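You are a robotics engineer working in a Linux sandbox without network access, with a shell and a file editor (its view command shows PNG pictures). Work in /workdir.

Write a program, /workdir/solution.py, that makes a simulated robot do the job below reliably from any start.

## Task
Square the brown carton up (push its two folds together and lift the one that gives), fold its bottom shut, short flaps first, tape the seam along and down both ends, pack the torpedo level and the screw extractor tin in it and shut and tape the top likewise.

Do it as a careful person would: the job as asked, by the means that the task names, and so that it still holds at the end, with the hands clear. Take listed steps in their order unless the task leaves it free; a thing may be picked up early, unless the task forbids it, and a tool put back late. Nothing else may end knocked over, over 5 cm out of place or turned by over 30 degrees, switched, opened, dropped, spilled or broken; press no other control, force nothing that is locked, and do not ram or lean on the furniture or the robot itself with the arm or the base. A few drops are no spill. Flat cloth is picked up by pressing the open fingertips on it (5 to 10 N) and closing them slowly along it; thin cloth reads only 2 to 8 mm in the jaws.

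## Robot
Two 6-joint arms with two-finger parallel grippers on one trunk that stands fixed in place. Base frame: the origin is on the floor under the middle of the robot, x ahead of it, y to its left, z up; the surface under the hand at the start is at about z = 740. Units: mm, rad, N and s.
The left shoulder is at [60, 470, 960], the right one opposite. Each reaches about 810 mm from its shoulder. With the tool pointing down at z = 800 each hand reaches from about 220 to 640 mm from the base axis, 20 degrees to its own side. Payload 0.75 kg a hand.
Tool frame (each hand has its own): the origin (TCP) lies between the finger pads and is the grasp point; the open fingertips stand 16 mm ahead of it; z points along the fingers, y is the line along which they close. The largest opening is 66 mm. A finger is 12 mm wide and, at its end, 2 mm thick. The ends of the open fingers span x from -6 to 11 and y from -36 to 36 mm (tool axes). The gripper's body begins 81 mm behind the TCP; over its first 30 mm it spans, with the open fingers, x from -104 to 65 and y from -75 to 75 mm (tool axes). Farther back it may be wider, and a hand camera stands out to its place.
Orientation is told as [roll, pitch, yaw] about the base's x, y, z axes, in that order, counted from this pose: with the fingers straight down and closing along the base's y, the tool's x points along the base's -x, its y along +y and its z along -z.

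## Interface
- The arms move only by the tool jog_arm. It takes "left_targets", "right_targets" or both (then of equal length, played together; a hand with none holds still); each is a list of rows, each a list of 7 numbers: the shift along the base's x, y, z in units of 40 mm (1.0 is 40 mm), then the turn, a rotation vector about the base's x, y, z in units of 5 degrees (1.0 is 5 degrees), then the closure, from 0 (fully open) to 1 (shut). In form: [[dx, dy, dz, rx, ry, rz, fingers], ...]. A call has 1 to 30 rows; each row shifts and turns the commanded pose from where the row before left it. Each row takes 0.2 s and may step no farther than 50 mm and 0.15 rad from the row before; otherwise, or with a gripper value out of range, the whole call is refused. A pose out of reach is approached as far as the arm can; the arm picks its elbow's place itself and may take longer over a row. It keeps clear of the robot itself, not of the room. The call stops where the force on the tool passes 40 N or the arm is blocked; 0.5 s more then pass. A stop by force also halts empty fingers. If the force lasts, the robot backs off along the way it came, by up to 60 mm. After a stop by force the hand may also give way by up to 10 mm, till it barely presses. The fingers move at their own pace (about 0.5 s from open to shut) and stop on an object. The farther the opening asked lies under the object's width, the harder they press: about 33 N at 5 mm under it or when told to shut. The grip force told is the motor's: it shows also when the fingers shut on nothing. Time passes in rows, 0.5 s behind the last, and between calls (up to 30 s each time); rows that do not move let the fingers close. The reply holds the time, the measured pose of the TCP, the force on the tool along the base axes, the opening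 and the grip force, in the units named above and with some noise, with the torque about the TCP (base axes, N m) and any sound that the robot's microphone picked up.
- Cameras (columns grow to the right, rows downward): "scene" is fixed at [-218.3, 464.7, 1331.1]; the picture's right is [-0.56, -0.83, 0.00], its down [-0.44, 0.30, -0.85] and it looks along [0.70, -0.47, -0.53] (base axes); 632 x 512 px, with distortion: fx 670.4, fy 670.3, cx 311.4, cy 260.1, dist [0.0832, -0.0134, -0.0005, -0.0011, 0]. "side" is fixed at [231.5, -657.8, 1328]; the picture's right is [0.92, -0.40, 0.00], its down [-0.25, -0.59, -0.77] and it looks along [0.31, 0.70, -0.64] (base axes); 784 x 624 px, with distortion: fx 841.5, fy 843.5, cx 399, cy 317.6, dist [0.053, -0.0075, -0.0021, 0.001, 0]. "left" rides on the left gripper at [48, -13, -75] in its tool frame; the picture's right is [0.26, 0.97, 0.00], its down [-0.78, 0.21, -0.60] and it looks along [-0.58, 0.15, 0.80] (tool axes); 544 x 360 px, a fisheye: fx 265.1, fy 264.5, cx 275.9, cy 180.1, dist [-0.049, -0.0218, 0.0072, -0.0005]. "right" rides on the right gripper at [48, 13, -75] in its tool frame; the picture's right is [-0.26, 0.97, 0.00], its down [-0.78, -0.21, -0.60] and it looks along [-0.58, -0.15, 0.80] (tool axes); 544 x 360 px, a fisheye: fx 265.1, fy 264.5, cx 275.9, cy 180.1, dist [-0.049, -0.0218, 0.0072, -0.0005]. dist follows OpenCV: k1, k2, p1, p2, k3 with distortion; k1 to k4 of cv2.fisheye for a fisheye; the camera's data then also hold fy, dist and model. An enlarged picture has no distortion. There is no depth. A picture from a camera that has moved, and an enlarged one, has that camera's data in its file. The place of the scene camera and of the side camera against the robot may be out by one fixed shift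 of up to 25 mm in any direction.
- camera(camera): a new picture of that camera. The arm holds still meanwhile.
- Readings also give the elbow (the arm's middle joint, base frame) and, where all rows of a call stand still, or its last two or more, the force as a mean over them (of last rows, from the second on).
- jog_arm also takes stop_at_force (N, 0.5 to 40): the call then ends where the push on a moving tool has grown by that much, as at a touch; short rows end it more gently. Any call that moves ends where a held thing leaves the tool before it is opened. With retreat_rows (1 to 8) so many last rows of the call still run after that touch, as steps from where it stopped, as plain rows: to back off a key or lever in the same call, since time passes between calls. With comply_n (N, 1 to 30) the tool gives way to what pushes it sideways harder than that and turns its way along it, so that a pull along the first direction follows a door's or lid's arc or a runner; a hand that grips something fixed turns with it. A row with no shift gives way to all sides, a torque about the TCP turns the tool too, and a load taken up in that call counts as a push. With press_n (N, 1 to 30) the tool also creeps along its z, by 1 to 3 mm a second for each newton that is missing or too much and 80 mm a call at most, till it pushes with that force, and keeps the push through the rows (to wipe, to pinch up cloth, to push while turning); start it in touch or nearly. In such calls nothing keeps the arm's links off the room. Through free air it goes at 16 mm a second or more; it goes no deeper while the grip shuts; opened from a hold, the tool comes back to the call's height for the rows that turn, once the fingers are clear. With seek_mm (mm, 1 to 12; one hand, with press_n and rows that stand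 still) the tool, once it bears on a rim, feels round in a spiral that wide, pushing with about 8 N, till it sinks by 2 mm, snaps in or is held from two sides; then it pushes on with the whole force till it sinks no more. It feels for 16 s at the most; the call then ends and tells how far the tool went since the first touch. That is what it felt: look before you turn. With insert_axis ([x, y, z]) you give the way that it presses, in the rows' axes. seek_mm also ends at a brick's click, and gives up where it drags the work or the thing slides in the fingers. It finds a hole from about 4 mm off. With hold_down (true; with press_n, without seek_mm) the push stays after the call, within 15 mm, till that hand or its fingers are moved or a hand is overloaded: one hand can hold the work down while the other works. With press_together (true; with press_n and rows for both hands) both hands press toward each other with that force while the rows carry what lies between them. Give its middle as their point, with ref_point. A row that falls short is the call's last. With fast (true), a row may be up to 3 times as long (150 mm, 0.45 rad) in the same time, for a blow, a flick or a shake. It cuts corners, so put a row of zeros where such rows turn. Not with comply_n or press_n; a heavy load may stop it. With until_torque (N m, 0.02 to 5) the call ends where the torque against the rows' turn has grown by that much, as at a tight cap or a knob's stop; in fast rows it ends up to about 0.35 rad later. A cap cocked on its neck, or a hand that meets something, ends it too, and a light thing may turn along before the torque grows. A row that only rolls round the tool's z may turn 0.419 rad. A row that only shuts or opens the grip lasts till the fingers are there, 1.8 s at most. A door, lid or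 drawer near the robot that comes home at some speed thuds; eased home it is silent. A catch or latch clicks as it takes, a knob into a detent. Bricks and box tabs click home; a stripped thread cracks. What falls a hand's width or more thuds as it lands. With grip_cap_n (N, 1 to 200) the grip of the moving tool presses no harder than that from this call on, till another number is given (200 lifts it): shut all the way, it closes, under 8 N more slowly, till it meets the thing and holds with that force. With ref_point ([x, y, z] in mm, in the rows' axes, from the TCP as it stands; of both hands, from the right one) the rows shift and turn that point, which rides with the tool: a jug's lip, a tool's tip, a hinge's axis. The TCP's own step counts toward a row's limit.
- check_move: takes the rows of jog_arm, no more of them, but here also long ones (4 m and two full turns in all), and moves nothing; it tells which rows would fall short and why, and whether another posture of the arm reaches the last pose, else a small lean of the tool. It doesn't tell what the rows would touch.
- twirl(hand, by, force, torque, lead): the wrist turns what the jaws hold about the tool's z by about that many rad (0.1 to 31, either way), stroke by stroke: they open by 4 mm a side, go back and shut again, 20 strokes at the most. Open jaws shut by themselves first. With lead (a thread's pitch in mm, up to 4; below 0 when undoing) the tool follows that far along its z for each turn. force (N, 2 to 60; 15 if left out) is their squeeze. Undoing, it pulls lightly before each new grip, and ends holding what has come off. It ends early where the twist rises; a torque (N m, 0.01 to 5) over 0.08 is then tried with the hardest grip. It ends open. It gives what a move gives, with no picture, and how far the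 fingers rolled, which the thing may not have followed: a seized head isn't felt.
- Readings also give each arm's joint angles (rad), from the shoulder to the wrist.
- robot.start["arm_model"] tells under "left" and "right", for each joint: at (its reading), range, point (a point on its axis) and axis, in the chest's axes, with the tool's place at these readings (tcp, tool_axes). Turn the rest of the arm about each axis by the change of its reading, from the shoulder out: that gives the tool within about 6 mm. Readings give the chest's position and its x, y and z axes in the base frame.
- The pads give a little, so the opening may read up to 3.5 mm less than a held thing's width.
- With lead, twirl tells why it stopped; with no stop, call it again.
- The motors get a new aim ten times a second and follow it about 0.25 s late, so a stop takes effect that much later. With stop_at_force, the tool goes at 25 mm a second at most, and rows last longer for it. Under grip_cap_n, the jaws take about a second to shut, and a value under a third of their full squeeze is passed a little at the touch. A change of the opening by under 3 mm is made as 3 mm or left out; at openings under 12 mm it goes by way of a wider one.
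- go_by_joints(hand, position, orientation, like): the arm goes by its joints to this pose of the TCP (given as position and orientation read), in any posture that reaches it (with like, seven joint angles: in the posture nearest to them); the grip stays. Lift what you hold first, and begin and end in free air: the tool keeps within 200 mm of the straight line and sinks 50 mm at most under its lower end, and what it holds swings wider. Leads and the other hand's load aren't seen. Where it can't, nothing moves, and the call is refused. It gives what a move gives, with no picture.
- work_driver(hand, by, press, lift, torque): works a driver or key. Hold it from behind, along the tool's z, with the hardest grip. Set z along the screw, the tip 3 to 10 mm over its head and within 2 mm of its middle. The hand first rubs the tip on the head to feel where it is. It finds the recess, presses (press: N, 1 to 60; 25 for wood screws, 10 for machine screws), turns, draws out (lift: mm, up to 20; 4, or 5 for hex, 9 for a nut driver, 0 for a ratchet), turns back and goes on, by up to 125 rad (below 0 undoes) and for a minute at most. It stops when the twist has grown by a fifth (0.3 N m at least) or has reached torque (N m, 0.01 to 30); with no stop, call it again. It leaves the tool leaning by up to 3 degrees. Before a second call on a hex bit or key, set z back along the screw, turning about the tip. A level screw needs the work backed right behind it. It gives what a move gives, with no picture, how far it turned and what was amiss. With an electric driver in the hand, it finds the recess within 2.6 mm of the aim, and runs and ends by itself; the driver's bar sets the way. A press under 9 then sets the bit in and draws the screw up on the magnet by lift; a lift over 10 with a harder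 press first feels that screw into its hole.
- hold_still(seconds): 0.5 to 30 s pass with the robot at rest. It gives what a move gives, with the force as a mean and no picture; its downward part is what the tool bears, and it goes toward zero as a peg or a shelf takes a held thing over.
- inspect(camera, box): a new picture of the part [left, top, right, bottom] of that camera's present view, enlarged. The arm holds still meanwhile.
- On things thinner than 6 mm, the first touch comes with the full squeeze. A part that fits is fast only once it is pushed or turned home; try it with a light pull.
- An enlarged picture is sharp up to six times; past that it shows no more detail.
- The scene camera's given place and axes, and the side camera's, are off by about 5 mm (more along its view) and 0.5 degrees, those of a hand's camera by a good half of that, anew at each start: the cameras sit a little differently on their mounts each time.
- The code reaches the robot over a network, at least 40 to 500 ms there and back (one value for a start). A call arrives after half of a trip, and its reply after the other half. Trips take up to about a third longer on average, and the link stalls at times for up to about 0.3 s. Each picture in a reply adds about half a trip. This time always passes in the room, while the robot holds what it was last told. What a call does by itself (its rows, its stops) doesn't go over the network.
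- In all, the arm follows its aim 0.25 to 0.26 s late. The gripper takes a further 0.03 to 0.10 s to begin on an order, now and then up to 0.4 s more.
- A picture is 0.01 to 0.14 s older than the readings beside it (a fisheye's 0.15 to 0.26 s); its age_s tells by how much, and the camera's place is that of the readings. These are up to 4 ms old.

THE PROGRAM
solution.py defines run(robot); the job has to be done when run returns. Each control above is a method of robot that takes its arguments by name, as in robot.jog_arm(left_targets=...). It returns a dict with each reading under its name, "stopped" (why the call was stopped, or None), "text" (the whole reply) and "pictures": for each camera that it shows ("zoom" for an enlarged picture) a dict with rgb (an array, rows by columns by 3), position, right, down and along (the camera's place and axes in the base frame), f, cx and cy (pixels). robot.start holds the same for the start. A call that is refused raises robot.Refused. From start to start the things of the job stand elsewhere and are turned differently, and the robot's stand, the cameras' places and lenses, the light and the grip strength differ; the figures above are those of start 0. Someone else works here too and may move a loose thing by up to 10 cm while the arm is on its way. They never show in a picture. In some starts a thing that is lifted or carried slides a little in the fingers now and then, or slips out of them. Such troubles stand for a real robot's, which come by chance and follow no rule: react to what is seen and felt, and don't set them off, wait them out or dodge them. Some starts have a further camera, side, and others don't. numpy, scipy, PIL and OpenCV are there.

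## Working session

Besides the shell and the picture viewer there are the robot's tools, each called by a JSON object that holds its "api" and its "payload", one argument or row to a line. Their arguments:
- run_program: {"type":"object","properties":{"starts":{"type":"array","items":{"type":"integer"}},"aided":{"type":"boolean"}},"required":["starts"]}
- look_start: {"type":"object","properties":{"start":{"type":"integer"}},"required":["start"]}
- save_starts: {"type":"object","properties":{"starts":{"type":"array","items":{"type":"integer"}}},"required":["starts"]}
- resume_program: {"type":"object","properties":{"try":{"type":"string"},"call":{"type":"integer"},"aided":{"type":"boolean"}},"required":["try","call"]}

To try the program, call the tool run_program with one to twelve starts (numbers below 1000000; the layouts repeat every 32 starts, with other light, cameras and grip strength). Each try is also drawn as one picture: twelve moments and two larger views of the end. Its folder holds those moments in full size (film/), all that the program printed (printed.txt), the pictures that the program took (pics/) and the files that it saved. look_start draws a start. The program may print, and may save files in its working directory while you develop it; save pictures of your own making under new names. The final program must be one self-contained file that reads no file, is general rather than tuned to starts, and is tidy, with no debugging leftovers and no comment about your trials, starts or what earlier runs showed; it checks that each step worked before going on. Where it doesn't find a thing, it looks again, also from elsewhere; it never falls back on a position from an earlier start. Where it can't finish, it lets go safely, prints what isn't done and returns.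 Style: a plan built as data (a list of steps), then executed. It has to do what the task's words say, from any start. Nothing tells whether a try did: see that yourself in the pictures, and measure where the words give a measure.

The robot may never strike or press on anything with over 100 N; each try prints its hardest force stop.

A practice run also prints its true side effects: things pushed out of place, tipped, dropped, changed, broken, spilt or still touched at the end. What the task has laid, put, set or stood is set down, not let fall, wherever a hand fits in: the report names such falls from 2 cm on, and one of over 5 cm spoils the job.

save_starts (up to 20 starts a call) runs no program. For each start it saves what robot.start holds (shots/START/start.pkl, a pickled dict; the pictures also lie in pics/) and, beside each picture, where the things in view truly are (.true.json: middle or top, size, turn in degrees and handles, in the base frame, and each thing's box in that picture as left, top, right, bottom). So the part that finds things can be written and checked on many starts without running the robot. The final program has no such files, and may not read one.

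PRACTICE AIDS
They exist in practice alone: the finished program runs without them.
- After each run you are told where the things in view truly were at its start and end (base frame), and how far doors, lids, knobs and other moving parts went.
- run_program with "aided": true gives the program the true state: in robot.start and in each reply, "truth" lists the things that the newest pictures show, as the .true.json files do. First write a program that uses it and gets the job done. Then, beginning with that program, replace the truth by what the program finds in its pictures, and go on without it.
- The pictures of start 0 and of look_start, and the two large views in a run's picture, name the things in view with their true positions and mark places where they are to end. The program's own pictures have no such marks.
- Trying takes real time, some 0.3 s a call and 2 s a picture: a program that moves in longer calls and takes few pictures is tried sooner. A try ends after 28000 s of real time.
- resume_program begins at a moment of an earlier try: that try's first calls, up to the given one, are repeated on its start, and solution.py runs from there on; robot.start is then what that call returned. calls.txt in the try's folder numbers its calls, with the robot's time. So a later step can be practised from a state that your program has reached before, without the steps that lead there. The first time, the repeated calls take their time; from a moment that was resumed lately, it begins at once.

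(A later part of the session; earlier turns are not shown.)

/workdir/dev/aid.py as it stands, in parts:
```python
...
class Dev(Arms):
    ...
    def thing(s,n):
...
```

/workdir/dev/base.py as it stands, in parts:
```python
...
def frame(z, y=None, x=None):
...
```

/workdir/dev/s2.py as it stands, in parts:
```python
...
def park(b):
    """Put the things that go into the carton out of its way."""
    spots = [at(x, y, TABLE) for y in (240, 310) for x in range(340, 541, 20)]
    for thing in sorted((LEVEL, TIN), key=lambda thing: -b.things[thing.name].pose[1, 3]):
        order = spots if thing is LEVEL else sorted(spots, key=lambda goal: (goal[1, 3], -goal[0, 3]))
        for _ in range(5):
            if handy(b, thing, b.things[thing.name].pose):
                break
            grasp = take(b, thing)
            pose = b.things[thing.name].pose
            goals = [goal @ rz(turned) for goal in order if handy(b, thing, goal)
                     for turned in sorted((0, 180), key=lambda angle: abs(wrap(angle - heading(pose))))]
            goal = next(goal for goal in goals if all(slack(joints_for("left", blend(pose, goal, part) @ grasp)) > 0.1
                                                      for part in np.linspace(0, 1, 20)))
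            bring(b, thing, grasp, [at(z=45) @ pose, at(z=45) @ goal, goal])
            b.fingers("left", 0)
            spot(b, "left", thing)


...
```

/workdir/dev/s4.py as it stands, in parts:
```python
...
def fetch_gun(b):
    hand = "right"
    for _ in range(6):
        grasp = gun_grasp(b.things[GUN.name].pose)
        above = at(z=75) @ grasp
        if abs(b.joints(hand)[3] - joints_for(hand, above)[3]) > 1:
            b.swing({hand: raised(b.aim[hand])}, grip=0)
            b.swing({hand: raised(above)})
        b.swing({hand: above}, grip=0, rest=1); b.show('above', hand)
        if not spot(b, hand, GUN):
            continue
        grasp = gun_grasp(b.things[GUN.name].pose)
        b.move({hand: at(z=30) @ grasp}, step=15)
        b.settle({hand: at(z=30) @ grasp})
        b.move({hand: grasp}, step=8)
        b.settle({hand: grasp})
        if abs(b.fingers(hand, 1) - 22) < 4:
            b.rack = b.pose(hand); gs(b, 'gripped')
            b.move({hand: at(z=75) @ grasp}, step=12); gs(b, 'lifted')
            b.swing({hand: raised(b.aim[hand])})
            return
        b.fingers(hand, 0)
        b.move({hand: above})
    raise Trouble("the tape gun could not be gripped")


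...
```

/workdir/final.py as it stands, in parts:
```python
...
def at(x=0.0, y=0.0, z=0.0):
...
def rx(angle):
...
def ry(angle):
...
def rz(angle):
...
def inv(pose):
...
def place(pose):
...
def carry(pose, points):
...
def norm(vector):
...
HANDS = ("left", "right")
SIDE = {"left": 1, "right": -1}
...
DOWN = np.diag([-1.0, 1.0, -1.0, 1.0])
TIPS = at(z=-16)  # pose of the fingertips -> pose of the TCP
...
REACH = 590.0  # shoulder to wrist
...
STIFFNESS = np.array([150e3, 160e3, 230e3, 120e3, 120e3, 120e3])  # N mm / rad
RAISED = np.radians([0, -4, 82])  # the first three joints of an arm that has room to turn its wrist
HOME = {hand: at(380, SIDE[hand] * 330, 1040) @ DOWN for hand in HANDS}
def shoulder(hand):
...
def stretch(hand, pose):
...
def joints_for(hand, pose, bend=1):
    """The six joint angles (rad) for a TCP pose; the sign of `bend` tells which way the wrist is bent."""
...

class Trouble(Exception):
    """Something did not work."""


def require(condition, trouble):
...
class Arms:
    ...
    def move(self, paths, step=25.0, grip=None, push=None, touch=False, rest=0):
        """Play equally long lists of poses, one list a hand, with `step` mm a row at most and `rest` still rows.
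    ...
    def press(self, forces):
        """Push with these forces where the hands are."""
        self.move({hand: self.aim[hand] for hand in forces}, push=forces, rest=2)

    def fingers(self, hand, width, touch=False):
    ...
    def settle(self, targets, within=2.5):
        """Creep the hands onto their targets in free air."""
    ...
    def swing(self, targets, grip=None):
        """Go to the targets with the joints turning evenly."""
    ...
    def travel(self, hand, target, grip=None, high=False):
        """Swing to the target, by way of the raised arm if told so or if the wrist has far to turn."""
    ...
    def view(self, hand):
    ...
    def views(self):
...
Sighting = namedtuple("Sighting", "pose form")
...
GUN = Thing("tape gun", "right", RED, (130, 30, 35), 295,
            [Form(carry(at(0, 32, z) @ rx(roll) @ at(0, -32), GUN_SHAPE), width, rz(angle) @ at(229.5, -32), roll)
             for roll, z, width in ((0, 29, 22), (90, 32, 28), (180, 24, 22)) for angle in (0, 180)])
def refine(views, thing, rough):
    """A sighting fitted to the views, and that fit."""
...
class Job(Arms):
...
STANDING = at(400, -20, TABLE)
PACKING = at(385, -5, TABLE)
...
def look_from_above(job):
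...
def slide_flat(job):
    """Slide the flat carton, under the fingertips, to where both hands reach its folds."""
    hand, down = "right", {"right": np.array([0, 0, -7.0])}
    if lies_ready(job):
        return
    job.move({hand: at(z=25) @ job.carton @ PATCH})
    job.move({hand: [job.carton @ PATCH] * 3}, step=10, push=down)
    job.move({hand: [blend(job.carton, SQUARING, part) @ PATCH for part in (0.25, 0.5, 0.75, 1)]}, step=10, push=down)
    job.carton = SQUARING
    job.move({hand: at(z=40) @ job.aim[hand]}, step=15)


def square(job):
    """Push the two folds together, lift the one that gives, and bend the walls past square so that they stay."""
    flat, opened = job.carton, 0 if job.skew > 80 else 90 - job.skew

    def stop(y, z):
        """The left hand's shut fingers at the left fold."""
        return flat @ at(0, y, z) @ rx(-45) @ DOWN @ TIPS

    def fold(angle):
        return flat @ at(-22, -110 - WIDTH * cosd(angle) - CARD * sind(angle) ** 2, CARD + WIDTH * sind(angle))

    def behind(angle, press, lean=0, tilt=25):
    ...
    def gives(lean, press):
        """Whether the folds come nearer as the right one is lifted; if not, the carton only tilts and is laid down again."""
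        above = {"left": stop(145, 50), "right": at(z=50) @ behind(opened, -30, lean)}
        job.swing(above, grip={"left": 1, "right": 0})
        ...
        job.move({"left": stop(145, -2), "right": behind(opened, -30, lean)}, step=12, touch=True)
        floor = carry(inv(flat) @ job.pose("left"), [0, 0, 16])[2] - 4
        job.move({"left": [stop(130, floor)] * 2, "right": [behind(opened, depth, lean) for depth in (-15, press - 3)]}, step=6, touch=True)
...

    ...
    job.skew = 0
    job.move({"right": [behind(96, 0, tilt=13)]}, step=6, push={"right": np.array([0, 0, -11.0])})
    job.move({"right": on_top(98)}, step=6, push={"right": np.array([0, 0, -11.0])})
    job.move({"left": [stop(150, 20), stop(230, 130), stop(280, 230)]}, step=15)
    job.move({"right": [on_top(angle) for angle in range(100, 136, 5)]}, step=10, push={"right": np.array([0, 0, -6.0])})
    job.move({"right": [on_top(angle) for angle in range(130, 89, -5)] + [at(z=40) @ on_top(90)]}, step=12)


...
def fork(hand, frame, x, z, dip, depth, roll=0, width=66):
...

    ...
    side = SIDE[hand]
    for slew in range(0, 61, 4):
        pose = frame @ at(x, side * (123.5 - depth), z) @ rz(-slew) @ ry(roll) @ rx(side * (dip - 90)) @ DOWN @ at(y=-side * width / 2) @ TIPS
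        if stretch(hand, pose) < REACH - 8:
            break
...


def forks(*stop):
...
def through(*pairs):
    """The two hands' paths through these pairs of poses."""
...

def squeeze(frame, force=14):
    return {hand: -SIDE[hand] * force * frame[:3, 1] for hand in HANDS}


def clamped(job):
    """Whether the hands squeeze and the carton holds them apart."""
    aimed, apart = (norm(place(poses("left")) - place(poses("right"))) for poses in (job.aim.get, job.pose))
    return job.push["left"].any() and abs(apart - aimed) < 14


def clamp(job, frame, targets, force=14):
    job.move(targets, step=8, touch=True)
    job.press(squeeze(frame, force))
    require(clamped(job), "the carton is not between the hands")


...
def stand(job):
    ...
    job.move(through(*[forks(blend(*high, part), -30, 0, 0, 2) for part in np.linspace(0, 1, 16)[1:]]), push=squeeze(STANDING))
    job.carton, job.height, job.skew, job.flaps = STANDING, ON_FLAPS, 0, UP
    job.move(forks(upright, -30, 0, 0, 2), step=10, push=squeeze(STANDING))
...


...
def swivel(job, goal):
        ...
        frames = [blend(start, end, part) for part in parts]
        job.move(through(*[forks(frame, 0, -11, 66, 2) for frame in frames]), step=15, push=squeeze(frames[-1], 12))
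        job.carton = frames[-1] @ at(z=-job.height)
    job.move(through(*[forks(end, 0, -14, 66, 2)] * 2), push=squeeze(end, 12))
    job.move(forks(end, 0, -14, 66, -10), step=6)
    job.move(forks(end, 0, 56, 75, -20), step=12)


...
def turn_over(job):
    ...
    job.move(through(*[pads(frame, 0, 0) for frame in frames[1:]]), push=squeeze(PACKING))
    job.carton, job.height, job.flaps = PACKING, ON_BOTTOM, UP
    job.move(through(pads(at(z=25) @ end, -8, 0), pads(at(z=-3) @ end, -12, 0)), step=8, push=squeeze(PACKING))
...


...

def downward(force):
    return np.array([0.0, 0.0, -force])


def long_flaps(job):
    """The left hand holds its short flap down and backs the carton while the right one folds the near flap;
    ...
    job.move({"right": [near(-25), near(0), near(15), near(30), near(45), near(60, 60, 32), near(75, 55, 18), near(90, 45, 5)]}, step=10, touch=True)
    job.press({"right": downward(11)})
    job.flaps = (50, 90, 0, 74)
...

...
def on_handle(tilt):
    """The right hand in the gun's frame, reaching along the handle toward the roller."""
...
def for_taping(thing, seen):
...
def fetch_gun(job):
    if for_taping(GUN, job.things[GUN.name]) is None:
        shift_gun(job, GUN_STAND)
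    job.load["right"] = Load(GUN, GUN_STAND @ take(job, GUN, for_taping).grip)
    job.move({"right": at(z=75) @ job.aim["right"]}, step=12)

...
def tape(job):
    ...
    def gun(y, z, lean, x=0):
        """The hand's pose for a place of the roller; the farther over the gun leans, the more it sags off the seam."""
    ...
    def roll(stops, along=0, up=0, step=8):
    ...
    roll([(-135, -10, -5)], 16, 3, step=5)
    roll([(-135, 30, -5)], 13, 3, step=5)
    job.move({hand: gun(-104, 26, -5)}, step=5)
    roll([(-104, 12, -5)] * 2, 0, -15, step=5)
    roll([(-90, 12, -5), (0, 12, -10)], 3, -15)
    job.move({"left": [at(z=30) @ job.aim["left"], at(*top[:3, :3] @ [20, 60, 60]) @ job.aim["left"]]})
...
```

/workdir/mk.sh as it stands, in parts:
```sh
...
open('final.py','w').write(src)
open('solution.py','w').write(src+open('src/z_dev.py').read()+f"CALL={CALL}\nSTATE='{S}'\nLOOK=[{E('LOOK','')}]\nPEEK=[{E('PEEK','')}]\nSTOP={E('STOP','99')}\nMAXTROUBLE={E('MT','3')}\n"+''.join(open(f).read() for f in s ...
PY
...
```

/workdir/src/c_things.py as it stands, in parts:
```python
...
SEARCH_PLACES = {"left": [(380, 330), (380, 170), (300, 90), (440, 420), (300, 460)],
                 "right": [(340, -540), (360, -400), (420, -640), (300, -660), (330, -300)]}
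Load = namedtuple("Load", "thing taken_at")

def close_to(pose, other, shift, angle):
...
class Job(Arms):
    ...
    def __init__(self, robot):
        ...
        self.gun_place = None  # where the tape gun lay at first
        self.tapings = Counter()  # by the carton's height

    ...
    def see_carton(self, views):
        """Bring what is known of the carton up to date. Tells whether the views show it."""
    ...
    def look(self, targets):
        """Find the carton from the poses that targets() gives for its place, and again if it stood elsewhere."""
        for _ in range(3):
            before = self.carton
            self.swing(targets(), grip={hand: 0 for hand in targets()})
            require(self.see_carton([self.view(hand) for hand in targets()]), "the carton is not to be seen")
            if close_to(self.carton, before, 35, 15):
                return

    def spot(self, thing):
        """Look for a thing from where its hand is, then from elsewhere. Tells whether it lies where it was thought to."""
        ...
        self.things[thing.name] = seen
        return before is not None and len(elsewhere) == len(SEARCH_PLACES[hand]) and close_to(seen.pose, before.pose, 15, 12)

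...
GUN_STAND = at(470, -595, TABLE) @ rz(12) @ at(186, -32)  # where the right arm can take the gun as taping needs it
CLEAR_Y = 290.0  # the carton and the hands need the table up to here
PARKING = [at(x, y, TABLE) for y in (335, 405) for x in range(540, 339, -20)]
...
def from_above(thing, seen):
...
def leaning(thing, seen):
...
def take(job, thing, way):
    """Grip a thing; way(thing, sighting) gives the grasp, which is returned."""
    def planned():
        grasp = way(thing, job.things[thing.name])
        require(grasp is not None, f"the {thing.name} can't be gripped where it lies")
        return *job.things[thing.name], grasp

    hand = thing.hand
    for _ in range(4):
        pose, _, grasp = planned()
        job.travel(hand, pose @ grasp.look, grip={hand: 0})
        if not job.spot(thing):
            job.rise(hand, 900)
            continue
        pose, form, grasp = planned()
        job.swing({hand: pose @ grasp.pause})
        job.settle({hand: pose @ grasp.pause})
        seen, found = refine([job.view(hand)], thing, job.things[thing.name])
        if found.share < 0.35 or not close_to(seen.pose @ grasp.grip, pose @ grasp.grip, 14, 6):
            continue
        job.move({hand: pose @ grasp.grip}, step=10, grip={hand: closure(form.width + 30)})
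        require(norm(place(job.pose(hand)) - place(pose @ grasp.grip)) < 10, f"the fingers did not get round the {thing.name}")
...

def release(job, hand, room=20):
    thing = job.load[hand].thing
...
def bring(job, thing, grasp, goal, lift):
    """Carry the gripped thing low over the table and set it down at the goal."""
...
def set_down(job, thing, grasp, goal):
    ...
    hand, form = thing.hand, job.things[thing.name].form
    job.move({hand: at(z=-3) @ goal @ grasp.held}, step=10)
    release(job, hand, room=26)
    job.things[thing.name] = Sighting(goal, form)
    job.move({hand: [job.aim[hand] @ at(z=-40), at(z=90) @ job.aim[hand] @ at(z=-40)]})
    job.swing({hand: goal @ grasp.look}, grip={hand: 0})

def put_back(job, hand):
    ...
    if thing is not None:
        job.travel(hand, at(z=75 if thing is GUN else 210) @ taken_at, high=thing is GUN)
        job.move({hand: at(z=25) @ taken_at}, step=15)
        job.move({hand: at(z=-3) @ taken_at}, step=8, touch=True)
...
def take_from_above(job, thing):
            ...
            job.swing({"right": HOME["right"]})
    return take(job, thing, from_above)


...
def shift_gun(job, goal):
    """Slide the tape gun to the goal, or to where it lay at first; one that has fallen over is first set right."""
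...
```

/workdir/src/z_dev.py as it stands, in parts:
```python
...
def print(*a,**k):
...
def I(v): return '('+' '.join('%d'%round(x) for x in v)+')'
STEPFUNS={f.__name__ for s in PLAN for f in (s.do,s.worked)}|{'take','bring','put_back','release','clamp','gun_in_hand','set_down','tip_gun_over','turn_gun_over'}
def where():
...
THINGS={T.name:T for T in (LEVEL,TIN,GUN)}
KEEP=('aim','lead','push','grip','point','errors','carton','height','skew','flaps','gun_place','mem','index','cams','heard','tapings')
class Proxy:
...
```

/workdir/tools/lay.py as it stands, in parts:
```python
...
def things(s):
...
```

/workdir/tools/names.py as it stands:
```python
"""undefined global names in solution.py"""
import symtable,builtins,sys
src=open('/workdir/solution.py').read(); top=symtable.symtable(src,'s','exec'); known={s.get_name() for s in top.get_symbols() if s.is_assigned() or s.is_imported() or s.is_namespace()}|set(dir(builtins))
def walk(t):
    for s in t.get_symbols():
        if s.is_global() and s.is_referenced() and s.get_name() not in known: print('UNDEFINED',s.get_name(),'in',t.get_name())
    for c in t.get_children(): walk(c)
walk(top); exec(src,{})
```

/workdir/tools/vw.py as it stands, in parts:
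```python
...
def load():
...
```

```bash
cd /workdir && cp -r src old/src_084 && python3 - <<'E'
import sys; sys.path.insert(0,'tools'); from sub import sub
# --- adaptive press
sub('a_arms.py','''        """Push with these forces where the hands are."""
        self.move({hand: self.aim[hand] for hand in forces}, push=forces, rest=2)
''','''        """Push where the hands are, with as much of these forces as the robot's limit allows. Returns that part."""
        def readings():
            return np.array([self.reply[hand + "_force"] for hand in forces])

        def push(part):
            self.move({hand: self.aim[hand] for hand in forces}, push={hand: part * force for hand, force in forces.items()}, rest=2)

        before = readings()
        push(0.5)
        rise = 2 * (readings() - before)
        part = next((part for part in np.linspace(1, 0.5, 11) if np.linalg.norm(before + part * rise, axis=1).max() < MOST_FORCE), 0.5)
        push(part)
        return part
''')
sub('a_arms.py','RAISED = np','MOST_FORCE = 33.0  # N in the readings, friction included; the robot stops at 40\nRAISED = np')
# --- clamp
sub('d_carton.py','''def squeeze(frame, force=14):
    return {hand: -SIDE[hand] * force * frame[:3, 1] for hand in HANDS}
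''','''def squeeze(job, frame):
    return {hand: -SIDE[hand] * job.clamping * frame[:3, 1] for hand in HANDS}
''')
sub('d_carton.py','abs(apart - aimed) < 14','-6 < apart - aimed < 18')
sub('d_carton.py','''    job.press(squeeze(frame, force))
''','''    job.clamping = force
    job.clamping *= job.press(squeeze(job, frame))
''')
import re
s=open('src/d_carton.py').read()
s=s.replace('''    job.move(through(*[forks(end, 0, -14, 66, 2)] * 2), push=squeeze(end, 12))
''','')
s=s.replace('squeeze(frames[-1], 12)','squeeze(frames[-1])')
s=re.sub(r'push=squeeze\(','push=squeeze(job, ',s)
s=s.replace('''    job.carton, job.height, job.skew, job.flaps = STANDING''','''    require(clamped(job), "the carton slipped from between the hands")
    job.carton, job.height, job.skew, job.flaps = STANDING''')
s=s.replace('''    job.carton, job.height, job.flaps = PACKING''','''    require(clamped(job), "the carton slipped from between the hands")
    job.carton, job.height, job.flaps = PACKING''')
s=s.replace('range(0, 61, 4)','range(0, 81, 4)').replace('stretch(hand, pose) < REACH - 8','stretch(hand, pose) < REACH - 18')
open('src/d_carton.py','w').write(s)
sub('c_things.py',"        self.tapings = Counter()","        self.clamping = 0.0  # the force with which the hands squeeze the carton\n        self.tapings = Counter()")
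sub('z_dev.py',"'heard','tapings')","'heard','tapings','clamping')")
sub('z_dev.py',"'turn_gun_over'}","'turn_gun_over','drag'}")
# --- square
sub('d_carton.py','''    flat, opened = job.carton, 0 if job.skew > 80 else 90 - job.skew
''','''    opened = 0 if job.skew > 80 else 90 - job.skew
''')
sub('d_carton.py','return flat @ at(0, y, z)','return job.carton @ at(0, y, z)')
sub('d_carton.py','return flat @ at(-22,','return job.carton @ at(-22,')
sub('d_carton.py','inv(flat)','inv(job.carton)')
sub('d_carton.py','''step=10)
                return False
''','''step=10)
                job.move({hand: at(z=80) @ job.aim[hand] for hand in HANDS})
                look_from_above(job)
                return False
''')
# --- tape: the roller must bear on the top
sub('e_tape.py','''    roll([(-135, 30, -5)], 13, 3, step=5)
    job.move({hand: gun(-104, 26, -5)}, step=5)
    roll([(-104, 12, -5)] * 2, 0, -15, step=5)
''','''    for higher in (3, 15):  # till the top bears the roller
        roll([(-135, 30 + higher, -5)], 13, 3, step=5)
        job.move({hand: gun(-104, 26 + higher, -5)}, step=5)
        roll([(-104, 12, -5)] * 2, 0, -15, step=5)
        if job.pose(hand)[2, 3] > job.aim[hand][2, 3] - 7:
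            break
''')
# --- take / drag
sub('c_things.py','''    """Grip a thing; way(thing, sighting) gives the grasp, which is returned."""
    def planned():
        grasp = way(thing, job.things[thing.name])
        require(grasp is not None, f"the {thing.name} can't be gripped where it lies")
        return *job.things[thing.name], grasp

    hand = thing.hand
    for _ in range(4):
        pose, _, grasp = planned()
        job.travel(hand, pose @ grasp.look, grip={hand: 0})
        if not job.spot(thing):
            job.rise(hand, 900)
            continue
        pose, form, grasp = planned()
        job.swing({hand: pose @ grasp.pause})
        job.settle({hand: pose @ grasp.pause})
        seen, found = refine([job.view(hand)], thing, job.things[thing.name])
        if found.share < 0.35 or not close_to(seen.pose @ grasp.grip, pose @ grasp.grip, 14, 6):
            continue
''','''    """Grip a thing. Returns the grasp that way(thing, sighting) gives, or None if it gives none for where the thing lies."""
    hand, in_sight = thing.hand, False
    for _ in range(8):
        (pose, form), grasp = job.things[thing.name], way(thing, job.things[thing.name])
        if grasp is None:
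            return None
        if not in_sight:
            job.travel(hand, pose @ grasp.look, grip={hand: 0})
            in_sight = job.spot(thing)
            if not in_sight:
                job.rise(hand, 900)
            continue
        job.swing({hand: pose @ grasp.pause})
        job.settle({hand: pose @ grasp.pause})
        seen, found = refine([job.view(hand)], thing, job.things[thing.name])
        in_sight = found.share > 0.35 and close_to(seen.pose @ grasp.grip, pose @ grasp.grip, 14, 6)
        if not in_sight:
            continue
''')
sub('c_things.py','''def release(job''','''def drag(job, thing):
    """Draw a thing that can't be gripped where it lies nearer, under the shut fingertips."""
    def on_top():
        pose, form = job.things[thing.name]
        corners = carry(pose, form.shape).reshape(-1, 3)
        top = corners[corners[:, 2] > corners[:, 2].max() - 1].mean(axis=0)
        away = np.degrees(np.arctan2(*(top - shoulder(hand))[1::-1]))
        poses = [at(*top) @ rz(away) @ ry(-tilt) @ DOWN @ TIPS for tilt in range(0, 51, 5)]
        return next((pose for pose in poses if stretch(hand, pose) < REACH - 50), poses[-1])

    hand = thing.hand
    job.travel(hand, at(z=90) @ on_top() @ at(z=-70), grip={hand: 0})
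    if not job.spot(thing):
        return
    start = on_top()
    require(stretch(hand, start) < REACH, f"the {thing.name} lies out of reach")
    shift = at(*WITHIN_REACH[hand] - carry(start, [0, 0, 16])[:2])
    job.move({hand: at(z=25) @ start}, grip={hand: 1})
    job.move({hand: start}, step=8, touch=True)
    part = job.press({hand: downward(12)})
    job.move({hand: shift @ start}, step=8, push={hand: downward(12 * part)})
    job.things[thing.name] = Sighting(shift @ job.things[thing.name].pose, job.things[thing.name].form)
    job.move({hand: at(z=110) @ job.aim[hand]}, step=15)


def release(job''')
sub('c_things.py','CLEAR_Y = 290','WITHIN_REACH = {"left": np.array([520, 260]), "right": np.array([510, -550])}\nCLEAR_Y = 290')
sub('e_tape.py','''def downward(force):
    return np.array([0.0, 0.0, -force])


''','')
sub('a_arms.py','''class Trouble(''','''def downward(force):
    return np.array([0.0, 0.0, -force])


class Trouble(''')
s=open('src/d_carton.py').read()
s=s.replace('np.array([0, 0, -7.0])','downward(7)').replace('np.array([0, 0, -11.0])','downward(11)').replace('np.array([0, 0, -6.0])','downward(6)')
open('src/d_carton.py','w').write(s)
sub('c_things.py','''    for _ in range(3):
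        if from_above(thing, job.things[thing.name]) is not None:
            break
        far = thing if leaning(thing, job.things[thing.name]) else thing._replace(hand="right")
        grasp, pose = take(job, far, leaning), job.things[thing.name].pose
        shifts''','''    for _ in range(5):
        grasp = take(job, thing, from_above)
        if grasp is not None:
            return grasp
        far = next((far for far in (thing, thing._replace(hand="right")) if leaning(far, job.things[thing.name])), thing)
        grasp, pose = take(job, far, leaning), job.things[thing.name].pose
        if grasp is None:
            job.swing({"right": HOME["right"]})
            drag(job, thing)
            continue
        shifts''')
sub('c_things.py','''    return take(job, thing, from_above)
''','''    raise Trouble(f"the {thing.name} can't be gripped")
''')
sub('c_things.py','''    for _ in range(4):
        grasp = take(job, GUN, by_handle)
        pose, form = job.things[GUN.name]
        if form.roll == 0:
            job.gun_place = pose if job.gun_place is None else job.gun_place
            bring(job, GUN, grasp, job.gun_place if goal is None else goal, lift=12)
            return
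        (tip_gun_over if form.roll == 90 else turn_gun_over)(job, grasp)
        job.spot(GUN)
    raise Trouble("the tape gun won't lie on its side plate")
''','''    for _ in range(6):
        grasp = take(job, GUN, by_handle)
        pose, form = job.things[GUN.name]
        job.gun_place = pose if job.gun_place is None else job.gun_place
        if grasp is None:
            drag(job, GUN)
        elif form.roll:
            (tip_gun_over if form.roll == 90 else turn_gun_over)(job, grasp)
            job.spot(GUN)
        else:
            return bring(job, GUN, grasp, job.gun_place if goal is None else goal, lift=12)
    raise Trouble("the tape gun can't be set right")
''')
sub('e_tape.py','''    if for_taping(GUN, job.things[GUN.name]) is None:
        shift_gun(job, GUN_STAND)
    job.load["right"] = Load(GUN, GUN_STAND @ take(job, GUN, for_taping).grip)
''','''    grasp = take(job, GUN, for_taping)
    if grasp is None:
        shift_gun(job, GUN_STAND)
        grasp = take(job, GUN, for_taping)
    require(grasp is not None, "the tape gun does not lie at its stand")
    job.load["right"] = Load(GUN, GUN_STAND @ grasp.grip)
''')
sub('c_things.py','''        job.travel(hand, at(z=75 if thing is GUN else 210) @ taken_at, high=thing is GUN)
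''','''        job.travel(hand, at(-40, 0, 220) @ taken_at, high=thing is GUN)
''')
# --- look from elsewhere
sub('c_things.py','''            self.swing(targets(), grip={hand: 0 for hand in targets()})
            require(self.see_carton([self.view(hand) for hand in targets()]), "the carton is not to be seen")
            if close_to(self.carton, before, 35, 15):
                return
''','''            self.swing(targets(), grip={hand: 0 for hand in HANDS})
            if not self.see_carton(self.views()):
                self.swing(OVERVIEW)
                require(self.see_carton(self.views()), "the carton is not to be seen")
            if close_to(self.carton, before, 35, 15):
                return
''')
sub('c_things.py','Load = namedtuple','OVERVIEW = {hand: at(380, SIDE[hand] * 240 - 40, 1070) @ rx(-40 * SIDE[hand]) @ DOWN for hand in HANDS}  # of the carton\nLoad = namedtuple')
E
./mk.sh; cat > /tmp/t.py <<'E'
import sys; sys.path.insert(0,'.')
from final import *
np.set_printoptions(precision=0,suppress=True)
for h in HANDS: print(h,stretch(h,OVERVIEW[h]),np.degrees(joints_for(h,OVERVIEW[h])),OVERVIEW[h][:3,2]*100)
g=GUN_STAND@at(z=29)@on_handle(36)
for d in (at(z=75),at(-40,0,220),at(0,0,220)): print(place(d@g),stretch('right',d@g),np.degrees(joints_for('right',d@g)))
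for p in (at(540,335,764),at(540,405,764),at(600,140,764)): print(stretch('left',at(-40,0,220)@p@DOWN))
E
python3 /tmp/t.py; python3 tools/fake.py smoke 2>&1 | tail -5
```

```text
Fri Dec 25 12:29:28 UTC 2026
left 437.7425685384186 [24. -1. 99. 39. 69. 14.] [  0. -64. -77.]
right 418.75638026818933 [ 11.  -6. 104.  40.  77.   3.] [  0.  64. -77.]
[ 470. -595.  843.] 333.8281719398441 [-27.  15. 124.  65.  24.  84.]
[ 430. -595.  988.] 351.246498554416 [-30.  -8. 120.  34.  45. 118.]
[ 470. -595.  988.] 381.29889794744287 [-27.  -1. 113.  32.  43. 122.]
511.7291177957338
497.8621194668259
639.4854884983708
STEP 23 lay the tape gun down after the top t=606/13
STEP 24 look the top's tape over t=628/13
CHECK FAILED
STEP 25 put the tape gun back in its place t=652/13
STEP 26 bring the hands clear t=669/14
```

```bash
cd /workdir && python3 - <<'E'
import sys; sys.path.insert(0,'tools'); from sub import sub
sub('c_things.py','''            if close_to(self.carton, before, 35, 15):
                return
''','''            elif close_to(self.carton, before, 35, 15):
                return
        self.swing(targets())
''')
E
R=084_start7 S=23 K=1 LOOK="'drag:',"  MT=4 ./mk.sh
```

```text
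resume runs/084_start7 call 370
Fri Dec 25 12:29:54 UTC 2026
```

{"api": "resume_program", "payload": {
  "try": "084_start7",
  "call": 370,
  "aided": true
}}

```text
start 7: the program ran to its end; ended at 1158 s after 191 calls; force stops 0; side effects: none; picture: runs/085_start7/film.png
truly, at the start (base frame, mm): brown carton middle [333.0, -73.0, 742.0], turned -73.0 degrees; torpedo level middle [469.0, 127.0, 759.0], turned -14.0 degrees; brown carton inside top [291.0, -86.0, 828.0], turned -73.0 degrees; screw extractor tin middle [541.0, 257.0, 755.0], turned 87.0 degrees; brown carton left bottom flap middle [237.0, -65.0, 749.0], turned to 0.0 degrees (shut 90.0, open 0.0); brown carton front bottom flap middle [244.0, -100.0, 742.0], turned to 0.0 degrees (shut 90.0, open 0.0); brown carton left wall middle [323.0, -39.0, 749.0], turned to 2.0 degrees (shut 90.0, open 0.0); brown carton back bottom flap middle [293.0, -263.0, 752.0], turned to 0.0 degrees (shut 90.0, open 0.0); brown carton back wall middle [383.0, -235.0, 752.0], turned to 178.0 degrees (shut 90.0, open 0.0); brown carton left top flap middle [409.0, -13.0, 749.0], turned to 0.0 degrees (shut 90.0, open 0.0); brown carton front top flap middle [423.0, -45.0, 742.0], turned to 0.0 degrees (shut 90.0, open 0.0); brown carton right bottom flap middle [307.0, -295.0, 745.0], turned to -0.0 degrees (shut 90.0, open 0.0); brown carton right wall middle [393.0, -269.0, 745.0], turned to 2.0 degrees (shut 90.0, open 0.0); brown carton back top flap middle [473.0, -208.0, 752.0], turned to 0.0 degrees (shut 90.0, open 0.0); brown carton right top flap middle [479.0, -243.0, 745.0], turned to -0.0 degrees (shut 90.0, open 0.0)
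truly, at the end (base frame, mm): brown carton middle [460.0, -32.0, 792.0], turned -25.0 degrees; torpedo level middle [421.0, -80.0, 766.0], turned -25.0 degrees; brown carton inside top [423.0, -111.0, 748.0], turned -25.0 degrees; screw extractor tin middle [394.0, -139.0, 762.0], turned -24.0 degrees; brown carton back top flap middle [402.0, -149.0, 843.0], turned to 90.1 degrees (shut 90.0, open 0.0); brown carton back wall middle [384.0, -188.0, 792.0], turned to 89.5 degrees (shut 90.0, open 0.0); brown carton right top flap middle [493.0, -144.0, 839.0], turned to 90.0 degrees (shut 90.0, open 0.0); brown carton left top flap middle [351.0, -77.0, 839.0], turned to 90.0 degrees (shut 90.0, open 0.0); brown carton front top flap middle [442.0, -71.0, 843.0], turned to 90.3 degrees (shut 90.0, open 0.0); brown carton right wall middle [532.0, -163.0, 792.0], turned to 90.5 degrees (shut 90.0, open 0.0); brown carton back bottom flap middle [402.0, -149.0, 742.0], turned to 90.0 degrees (shut 90.0, open 0.0); brown carton left wall middle [312.0, -58.0, 792.0], turned to 90.5 degrees (shut 90.0, open 0.0); brown carton left bottom flap middle [351.0, -77.0, 745.0], turned to 89.8 degrees (shut 90.0, open 0.0); brown carton front bottom flap middle [442.0, -71.0, 742.0], turned to 90.0 degrees (shut 90.0, open 0.0); red tape gun middle [664.0, -571.0, 769.0], turned 116.0 degrees
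truly, parts that move: brown carton left bottom flap turns from 90 (shut) to 0 (open) degrees: 0 at the start, 0 to 133.9 on the way, 89.8 at the end; brown carton front bottom flap turns from 90 (shut) to 0 (open) degrees: 0 at the start, -1.5 to 90.5 on the way, 90 at the end; brown carton left wall turns from 90 (shut) to 0 (open) degrees: 2 at the start, 2 to 135 on the way, 90.5 at the end; brown carton back bottom flap turns from 90 (shut) to 0 (open) degrees: 0 at the start, -2.1 to 90.4 on the way, 90 at the end; brown carton back wall turns from 90 (shut) to 0 (open) degrees: 178 at the start, 45 to 178 on the way, 89.5 at the end; brown carton left top flap turns from 90 (shut) to 0 (open) degrees: 0 at the start, 0 to 128.4 on the way, 90 at the end; brown carton front top flap turns from 90 (shut) to 0 (open) degrees: 0 at the start, -1.3 to 90.3 on the way, 90.3 at the end; brown carton right bottom flap turns from 90 (shut) to 0 (open) degrees: -0 at the start, -0 to 160.6 on the way, 89.8 at the end
```

```bash
cd /workdir; head -48 runs/085_start7/log.txt | grep -v "^   true" | cut -c1-170; ls runs/085_start7/pics | head -30 | tr '\n' ' '
```

```text
STEP 23 lay the tape gun down after the top t=749/0
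m lay_gun_down:4/shift_gun:3/take:8 #371 | r(561 -545 910) e(-2 2 -9) F(-18 3 -1) w66
  find e gun (749 -419) 112 w22 ['0.44/25', '0.67/60', '0.42/27', '0.33/31', '0.56/28', '0.22/24'] err (-4 1) 0.0 tilt 0
m lay_gun_down:4/shift_gun:7/drag:11 #373 | r(679 -531 933) e(1 1 -15) F(20 -2 -1) w66
  find e gun (752 -423) 112 w22 ['0.27/26', '0.76/53', '0.23/23', '0.26/20', '0.28/32', '0.41/39'] err (-9 -1) -0.6 tilt 0
m lay_gun_down:4/shift_gun:7/drag:17 #376 | r(721 -544 838) e(-3 -4 8) F(-17 2 4) w0
m lay_gun_down:4/shift_gun:7/drag:18 #378 | r(729 -539 819) e(5 2 15) F(-15 1 10) w0
m lay_gun_down:4/shift_gun:7/drag:19 #380 | r(730 -538 818) e(6 2 14) F(6 -2 16) w0
m lay_gun_down:4/shift_gun:7/drag:19 #382 | r(730 -538 818) e(6 2 14) F(4 -1 22) w0
m lay_gun_down:4/shift_gun:7/drag:20 #384 | r(619 -545 814) e(120 4 10) F(14 -7 11) w0 TEXT right hand out of reach, approached as far as the arm can: row 14 (row 14: the
m lay_gun_down:4/shift_gun:7/drag:22 #386 | r(597 -548 881) e(-21 -3 -43)(0 6 -1) F(-2 0 -8) w0 WARN {'right limit': '(-8 21 98 -179 -17 178)'}
m lay_gun_down:4/shift_gun:3/take:8 #388 | r(568 -615 926) e(2 1 7)(2 2 0) F(-21 7 -3) w66
  find e gun (640 -424) 116 w22 ['0.83/34', '0.74/78', '0.62/21', '0.26/24', '0.97/35', '0.32/31'] err (-3 2) 0.3 tilt 0
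m lay_gun_down:4/shift_gun:3/take:8 #391 | r(694 -603 917) e(1 2 -2)(0 3 0) F(-27 2 -2) w66
  find e gun None ['0.23/23', '0.86/31', '0.17/13', '0.34/10', '0.25/25', '1.00/30'] found False in view True
m lay_gun_down:4/shift_gun:3/take:9 #393 | r(666 -600 1018) e(-28 3 -22) F(-3 -1 -8) w66 WARN {'right beyond': 36}
m lay_gun_down:4/shift_gun:3/take:9 #394 | r(338 -541 1056) e(-2 -1 16) F(14 -2 2) w66
  find e gun (639 -423) 116 w22 ['0.30/30', '0.76/90', '0.34/33', '0.24/26', '0.26/33', '0.38/45'] err (-3 2) 0.1 tilt 0
m lay_gun_down:4/shift_gun:3/take:8 #396 | r(689 -603 911) e(-4 1 -8) F(-24 1 -1) w66
  find e gun None ['0.23/23', '0.95/35', '0.17/14', '0.37/11', '0.23/24', '1.00/30'] found False in view True
m lay_gun_down:4/shift_gun:3/take:9 #398 | r(671 -602 1019) e(-17 1 -21) F(0 0 -6) w66 WARN {'right beyond': 26}
m lay_gun_down:4/shift_gun:3/take:9 #399 | r(338 -542 1061) e(-2 -2 21) F(13 -3 3) w66
  find e gun (639 -423) 116 w22 ['0.30/30', '0.79/93', '0.34/33', '0.23/25', '0.26/33', '0.38/44'] err (-3 2) 0.1 tilt 0
m lay_gun_down:4/shift_gun:3/take:8 #401 | r(687 -601 907) e(-6 3 -12) F(-22 1 0) w66
  find e gun None ['0.24/24', '0.90/36', '0.10/8', '0.32/10', '0.25/26', '0.97/31'] found False in view True
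m lay_gun_down:4/shift_gun:3/take:9 #403 | r(675 -599 1026) e(-12 2 -14) F(18 -2 0) w66 WARN {'right beyond': 24}
m lay_gun_down:4/shift_gun:3/take:9 #404 | r(336 -541 1057) e(-4 -1 17) F(14 -2 2) w66 WARN {'right beyond': 2}
  find e gun (640 -423) 116 w22 ['0.30/29', '0.76/91', '0.33/32', '0.22/24', '0.26/33', '0.38/44'] err (-3 2) 0.1 tilt 0
m lay_gun_down:4/shift_gun:3/take:8 #406 | r(687 -604 909) e(-6 0 -10) F(-25 2 0) w66
  find e gun None ['0.23/23', '0.89/34', '0.10/8', '0.55/16', '0.23/24', '1.00/30'] found False in view True
m lay_gun_down:4/shift_gun:3/take:9 #408 | r(672 -603 1018) e(-15 2 -22) F(-1 -1 -7) w66 WARN {'right beyond': 26}
m lay_gun_down:4/shift_gun:3/take:9 #409 | r(339 -543 1061) e(-1 -3 21) F(14 -2 2) w66
  find e gun (638 -422) 116 w22 ['0.29/30', '0.78/92', '0.33/33', '0.23/25', '0.26/33', '0.36/42'] err (-1 2) 0.1 tilt 0
m lay_gun_down:4/shift_gun:3/take:8 #411 | r(689 -599 910) e(-3 4 -9) F(-11 0 1) w66
  find e gun None ['0.24/24', '0.90/36', '0.10/8', '0.29/10', '0.24/25', '0.97/31'] found False in view True
m lay_gun_down:4/shift_gun:3/take:9 #413 | r(669 -597 1019) e(-20 2 -21) F(-2 0 -7) w66 WARN {'right beyond': 26}
m lay_gun_down:4/shift_gun:3/take:9 #414 | r(341 -543 1058) e(1 -3 18) F(14 -2 3) w66
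  find e gun (639 -423) 116 w22 ['0.30/30', '0.76/90', '0.34/33', '0.24/26', '0.26/33', '0.38/44'] err (-3 2) 0.1 tilt 0
m lay_gun_down:4/shift_gun:3/take:8 #416 | r(686 -601 910) e(-6 3 -9) F(-23 2 0) w66
  find e gun None ['0.24/24', '0.95/36', '0.10/8', '0.48/16', '0.23/24', '0.97/30'] found False in view True
m lay_gun_down:4/shift_gun:3/take:9 #418 | r(672 -602 1021) e(-14 0 -19) F(1 -1 -6) w66 WARN {'right beyond': 24}
422_right.json 422_right.png 424_side.json 424_side.png 425_right.json 425_right.png 427_side.json 427_side.png 429_side.json 429_side.png 431_side.json 431_side.png 433_side.json 433_side.png 435_side.json 435_side.png 437_side.json 437_side.png 439_right.json 439_right.png 442_right.json 442_right.png 446_right.json 446_right.png 448_right.json 448_right.png 451_right.json 451_right.png 453_right.json 453_right.png 
```

```bash
cd /workdir && python3 - <<'E'
import sys; sys.path.insert(0,'tools'); from sub import sub
sub('c_things.py',"before is not None and len(elsewhere) == len(SEARCH_PLACES[hand]) and close_to","before is not None and close_to")
sub('c_things.py','''        if not in_sight:
            job.travel(hand, pose @ grasp.look, grip={hand: 0})
            in_sight = job.spot(thing)
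''','''        if not in_sight or job.aim[hand][2, 3] > 1000:
            job.travel(hand, pose @ grasp.look, grip={hand: 0})
        if not in_sight:
            in_sight = job.spot(thing)
''')
s=open('src/c_things.py').read()
a=s.index('def drag('); b=s.index('def release(')
s=s[:a]+'''def drag(job, thing):
    """Draw a thing that can't be gripped where it lies nearer, under the shut fingertips."""
    def top():
        pose, form = job.things[thing.name]
        corners = carry(pose, form.shape).reshape(-1, 3)
        return corners[corners[:, 2] > corners[:, 2].max() - 1].mean(axis=0)

    def tips(point):
        away = np.degrees(np.arctan2(*(point - shoulder(hand))[1::-1]))
        poses = [at(*point) @ rz(away) @ ry(-tilt) @ DOWN @ TIPS for tilt in range(0, 51, 2)]
        return next((pose for pose in poses if stretch(hand, pose) < REACH - 50), poses[-1])

    hand = thing.hand
    job.travel(hand, at(z=90) @ tips(top()) @ at(z=-70), grip={hand: 0})
    if not job.spot(thing):
        return
    start, shift = top(), np.append(WITHIN_REACH[hand] - top()[:2], 0)
    require(stretch(hand, tips(start)) < REACH, f"the {thing.name} lies out of reach")
    job.swing({hand: at(z=70) @ tips(start)}, grip={hand: 1})
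    job.move({hand: tips(start)}, step=8, touch=True)
    force = downward(12 * job.press({hand: downward(12)}))
    job.move({hand: [tips(start + part * shift) for part in np.linspace(0.1, 1, 10)]}, step=8, push={hand: force})
    job.things[thing.name] = Sighting(at(*shift) @ job.things[thing.name].pose, job.things[thing.name].form)
    job.move({hand: at(z=110) @ job.aim[hand]}, step=15)


'''+s[b:]
open('src/c_things.py','w').write(s)
E
R=084_start7 S=23 K=1 LOOK="'drag:',"  MT=2 ./mk.sh
```

```text
resume runs/084_start7 call 370
UNDEFINED pose in top
UNDEFINED form in top
UNDEFINED corners in top
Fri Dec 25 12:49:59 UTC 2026
```

{"api": "resume_program", "payload": {
  "try": "084_start7",
  "call": 370,
  "aided": true
}}

```text
start 7: the program ran to its end; ended at 854 s after 58 calls; force stops 0; side effects: none; picture: runs/086_start7/film.png
truly, at the start (base frame, mm): brown carton middle [333.0, -73.0, 742.0], turned -73.0 degrees; torpedo level middle [469.0, 127.0, 759.0], turned -14.0 degrees; brown carton inside top [291.0, -86.0, 828.0], turned -73.0 degrees; screw extractor tin middle [541.0, 257.0, 755.0], turned 87.0 degrees; brown carton left bottom flap middle [237.0, -65.0, 749.0], turned to 0.0 degrees (shut 90.0, open 0.0); brown carton front bottom flap middle [244.0, -100.0, 742.0], turned to 0.0 degrees (shut 90.0, open 0.0); brown carton left wall middle [323.0, -39.0, 749.0], turned to 2.0 degrees (shut 90.0, open 0.0); brown carton back bottom flap middle [293.0, -263.0, 752.0], turned to 0.0 degrees (shut 90.0, open 0.0); brown carton back wall middle [383.0, -235.0, 752.0], turned to 178.0 degrees (shut 90.0, open 0.0); brown carton left top flap middle [409.0, -13.0, 749.0], turned to 0.0 degrees (shut 90.0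, open 0.0); brown carton front top flap middle [423.0, -45.0, 742.0], turned to 0.0 degrees (shut 90.0, open 0.0); brown carton right bottom flap middle [307.0, -295.0, 745.0], turned to -0.0 degrees (shut 90.0, open 0.0); brown carton right wall middle [393.0, -269.0, 745.0], turned to 2.0 degrees (shut 90.0, open 0.0); brown carton back top flap middle [473.0, -208.0, 752.0], turned to 0.0 degrees (shut 90.0, open 0.0); brown carton right top flap middle [479.0, -243.0, 745.0], turned to -0.0 degrees (shut 90.0, open 0.0)
truly, at the end (base frame, mm): brown carton middle [460.0, -32.0, 792.0], turned -25.0 degrees; brown carton back top flap middle [402.0, -149.0, 843.0], turned to 90.1 degrees (shut 90.0, open 0.0); brown carton back wall middle [384.0, -188.0, 792.0], turned to 89.5 degrees (shut 90.0, open 0.0); brown carton right top flap middle [493.0, -144.0, 839.0], turned to 90.0 degrees (shut 90.0, open 0.0); brown carton left top flap middle [351.0, -77.0, 839.0], turned to 90.0 degrees (shut 90.0, open 0.0); brown carton front top flap middle [442.0, -71.0, 843.0], turned to 90.3 degrees (shut 90.0, open 0.0); brown carton right wall middle [532.0, -163.0, 792.0], turned to 90.5 degrees (shut 90.0, open 0.0); red tape gun middle [419.0, -526.0, 769.0], turned 26.0 degrees; brown carton back bottom flap middle [402.0, -149.0, 742.0], turned to 90.0 degrees (shut 90.0, open 0.0); brown carton left wall middle [312.0, -58.0, 792.0], turned to 90.5 degrees (shut 90.0, open 0.0); brown carton front bottom flap middle [442.0, -71.0, 742.0], turned to 90.0 degrees (shut 90.0, open 0.0)
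truly, parts that move: brown carton left bottom flap turns from 90 (shut) to 0 (open) degrees: 0 at the start, 0 to 0 on the way, 0 at the end; brown carton front bottom flap turns from 90 (shut) to 0 (open) degrees: 0 at the start, 0 to 90 on the way, 90 at the end; brown carton left wall turns from 90 (shut) to 0 (open) degrees: 2 at the start, 2 to 90.5 on the way, 90.5 at the end; brown carton back bottom flap turns from 90 (shut) to 0 (open) degrees: 0 at the start, 0 to 90 on the way, 90 at the end; brown carton back wall turns from 90 (shut) to 0 (open) degrees: 178 at the start, 89.5 to 178 on the way, 89.5 at the end; brown carton left top flap turns from 90 (shut) to 0 (open) degrees: 0 at the start, 0 to 90 on the way, 90 at the end; brown carton front top flap turns from 90 (shut) to 0 (open) degrees: 0 at the start, 0 to 90.3 on the way, 90.3 at the end; brown carton right bottom flap turns from 90 (shut) to 0 (open) degrees: -0 at the start, -0 to -0 on the way, -0 at the end
```

```bash
cd /workdir; head -58 runs/086_start7/log.txt | grep -v "^   true" | cut -c1-170
```

```text
STEP 23 lay the tape gun down after the top t=749/0
m lay_gun_down:4/shift_gun:3/take:8 #371 | r(561 -546 910) e(-1 1 -9) F(-18 3 -1) w66
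  find e gun (749 -419) 112 w22 ['0.44/25', '0.68/62', '0.44/27', '0.32/30', '0.55/28', '0.22/24'] err (-4 1) 0.0 tilt 0
m lay_gun_down:4/shift_gun:7/drag:13 #373 | r(679 -530 933) e(1 2 -16) F(21 -2 -1) w66
  find e gun (752 -423) 112 w22 ['0.26/25', '0.81/57', '0.23/22', '0.34/25', '0.26/30', '0.23/21'] err (-9 -1) -0.6 tilt 0
m lay_gun_down:4/shift_gun:7/drag:18 #376 | r(722 -543 883) e(-2 -3 8) F(-16 2 3) w0
m lay_gun_down:4/shift_gun:7/drag:19 #378 | r(727 -540 820) e(2 0 15) F(-16 2 10) w0
m lay_gun_down:4/shift_gun:7/drag:20 #380 | r(728 -540 819) e(3 0 14) F(-8 0 17) w0
m lay_gun_down:4/shift_gun:7/drag:20 #382 | r(728 -541 818) e(4 -1 13) F(-2 0 24) w0
m lay_gun_down:4/shift_gun:7/drag:21 #384 | r(509 -548 817) e(-1 2 8) F(14 -1 14) w0
m lay_gun_down:4/shift_gun:7/drag:23 #386 | r(512 -551 922) e(2 -1 3) F(0 -1 -8) w0
m lay_gun_down:4/shift_gun:3/take:8 #388 | r(565 -615 923) e(0 1 4)(2 2 0) F(-11 3 -1) w66
  find e gun None ['0.06/6', '0.08/8', '0.08/7', '0.07/6', '0.08/8', '0.09/7'] found False in view True
m lay_gun_down:4/shift_gun:3/take:10 #390 | r(559 -614 1027) e(-6 2 -13) F(8 -2 -2) w66 WARN {'right beyond': 13}
m lay_gun_down:4/shift_gun:3/take:10 #391 | r(336 -538 1053) e(-4 2 13)(-1 3 1) F(14 -4 5) w66
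  find e gun (532 -426) 107 w22 ['0.26/34', '0.79/93', '0.26/29', '0.27/29', '0.39/35', '0.38/48'] err (-3 2) -0.3 tilt 0
m lay_gun_down:4/shift_gun:3/take:8 #393 | r(552 -613 916) e(-3 0 -3) F(-17 6 -1) w66
m lay_gun_down:4/shift_gun:3/take:14 #394 | r(553 -612 817) e(-2 2 0) F(4 -2 4) w66
m lay_gun_down:4/shift_gun:3/take:15 #395 | r(555 -615 816) e(0 -2 -1) F(-16 5 3) w66
  again e gun (5 -5 -1) 0.68/43 err (2 -3) -1.2 tilt 0
m lay_gun_down:4/shift_gun:3/take:20 #397 | r(555 -611 767) e(-1 2 0) F(4 -2 3) w52
m lay_gun_down:4/shift_gun:3/take:23 #398 | r(554 -611 767) e(0 0 -1) F(-2 -1 6) w22
m lay_gun_down:4/shift_gun:12/bring:2 #399 | r(468 -595 775) e(-2 0 -4)(-1 3 1) F(15 -4 -9) w22
m lay_gun_down:4/shift_gun:12/bring:3/set_down:3 #400 | r(470 -596 767) e(0 -1 3) F(3 0 2) w22
m lay_gun_down:4/shift_gun:12/bring:3/set_down:4/release:4 #401 | r(470 -596 767) e(0 0 0) F(2 0 2) w48
m lay_gun_down:4/shift_gun:12/bring:3/set_down:6 #402 | r(477 -599 895) e(7 -3 -1) F(-2 -1 -9) w48
m lay_gun_down:4/shift_gun:12/bring:3/set_down:7 #403 | r(472 -594 920) e(2 1 1) F(-2 0 -8) w66
  find e gun (655 -591) 11 w22 ['0.57/46', '1.00/22', '0.23/17', '0.55/12', '0.20/20', '0.96/23'] err (-2 0) 0.0 tilt 0
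STEP 24 look the top's tape over t=808/60
m look_down_ends:2 #405 | l(272 -41 933) e(-2 2 -3) F(-6 18 -2) w66
m look_down_ends:2 #406 | r(518 -208 918) e(-2 -1 2) F(-20 -11 -3) w66
m look_down_ends:3 #407 | l(277 -41 877) e(2 1 1) F(-7 14 -1) w66 | r(544 -177 874) e(-3 -1 -2) F(-24 -14 -3) w66
m taped:3 #410 | l(273 -47 924) e(-1 -5 -12) F(0 0 -6) w66 | r(521 -209 909) e(1 -1 -7) F(22 13 0) w66
  see taped:4 (415 -108 64 0 90 90 88 90) share 0.72 [0.76 0.68] n 128
  tape left ############
  tape right ####.#######
  tape left ###
  tape right ###
STEP 25 put the tape gun back in its place t=822/72
m shift_gun:3/take:8 #411 | r(467 -593 926) e(0 2 7)(-2 3 0) F(15 -3 -1) w66
  find e gun (659 -594) 10 w22 ['0.69/55', '1.00/26', '0.17/14', '0.56/15', '0.24/24', '1.00/26'] err (1 -3) -0.8 tilt 0
m shift_gun:3/take:14 #413 | r(466 -597 822) e(-4 -1 5) F(3 0 6) w66
m shift_gun:3/take:15 #414 | r(472 -595 817) e(2 1 0) F(-13 4 1) w66
  again e gun (5 0 0) 0.66/39 err (5 -3) -0.8 tilt 0
m shift_gun:3/take:20 #416 | r(467 -595 766) e(-3 1 -1) F(3 -1 4) w52
m shift_gun:3/take:23 #417 | r(467 -595 766) e(0 0 0) F(-6 1 6) w22
m shift_gun:12/bring:2 #418 | r(370 -565 778) e(1 1 -1) F(11 -3 -9) w22
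m shift_gun:12/bring:3/set_down:3 #419 | r(372 -567 776) e(4 -1 12) F(-1 2 30) w22
m shift_gun:12/bring:3/set_down:4/release:4 #420 | r(369 -567 768) e(-3 0 -8) F(3 -1 6) w48
m shift_gun:12/bring:3/set_down:6 #421 | r(373 -568 895) e(4 -1 -3) F(0 0 -7) w48
```

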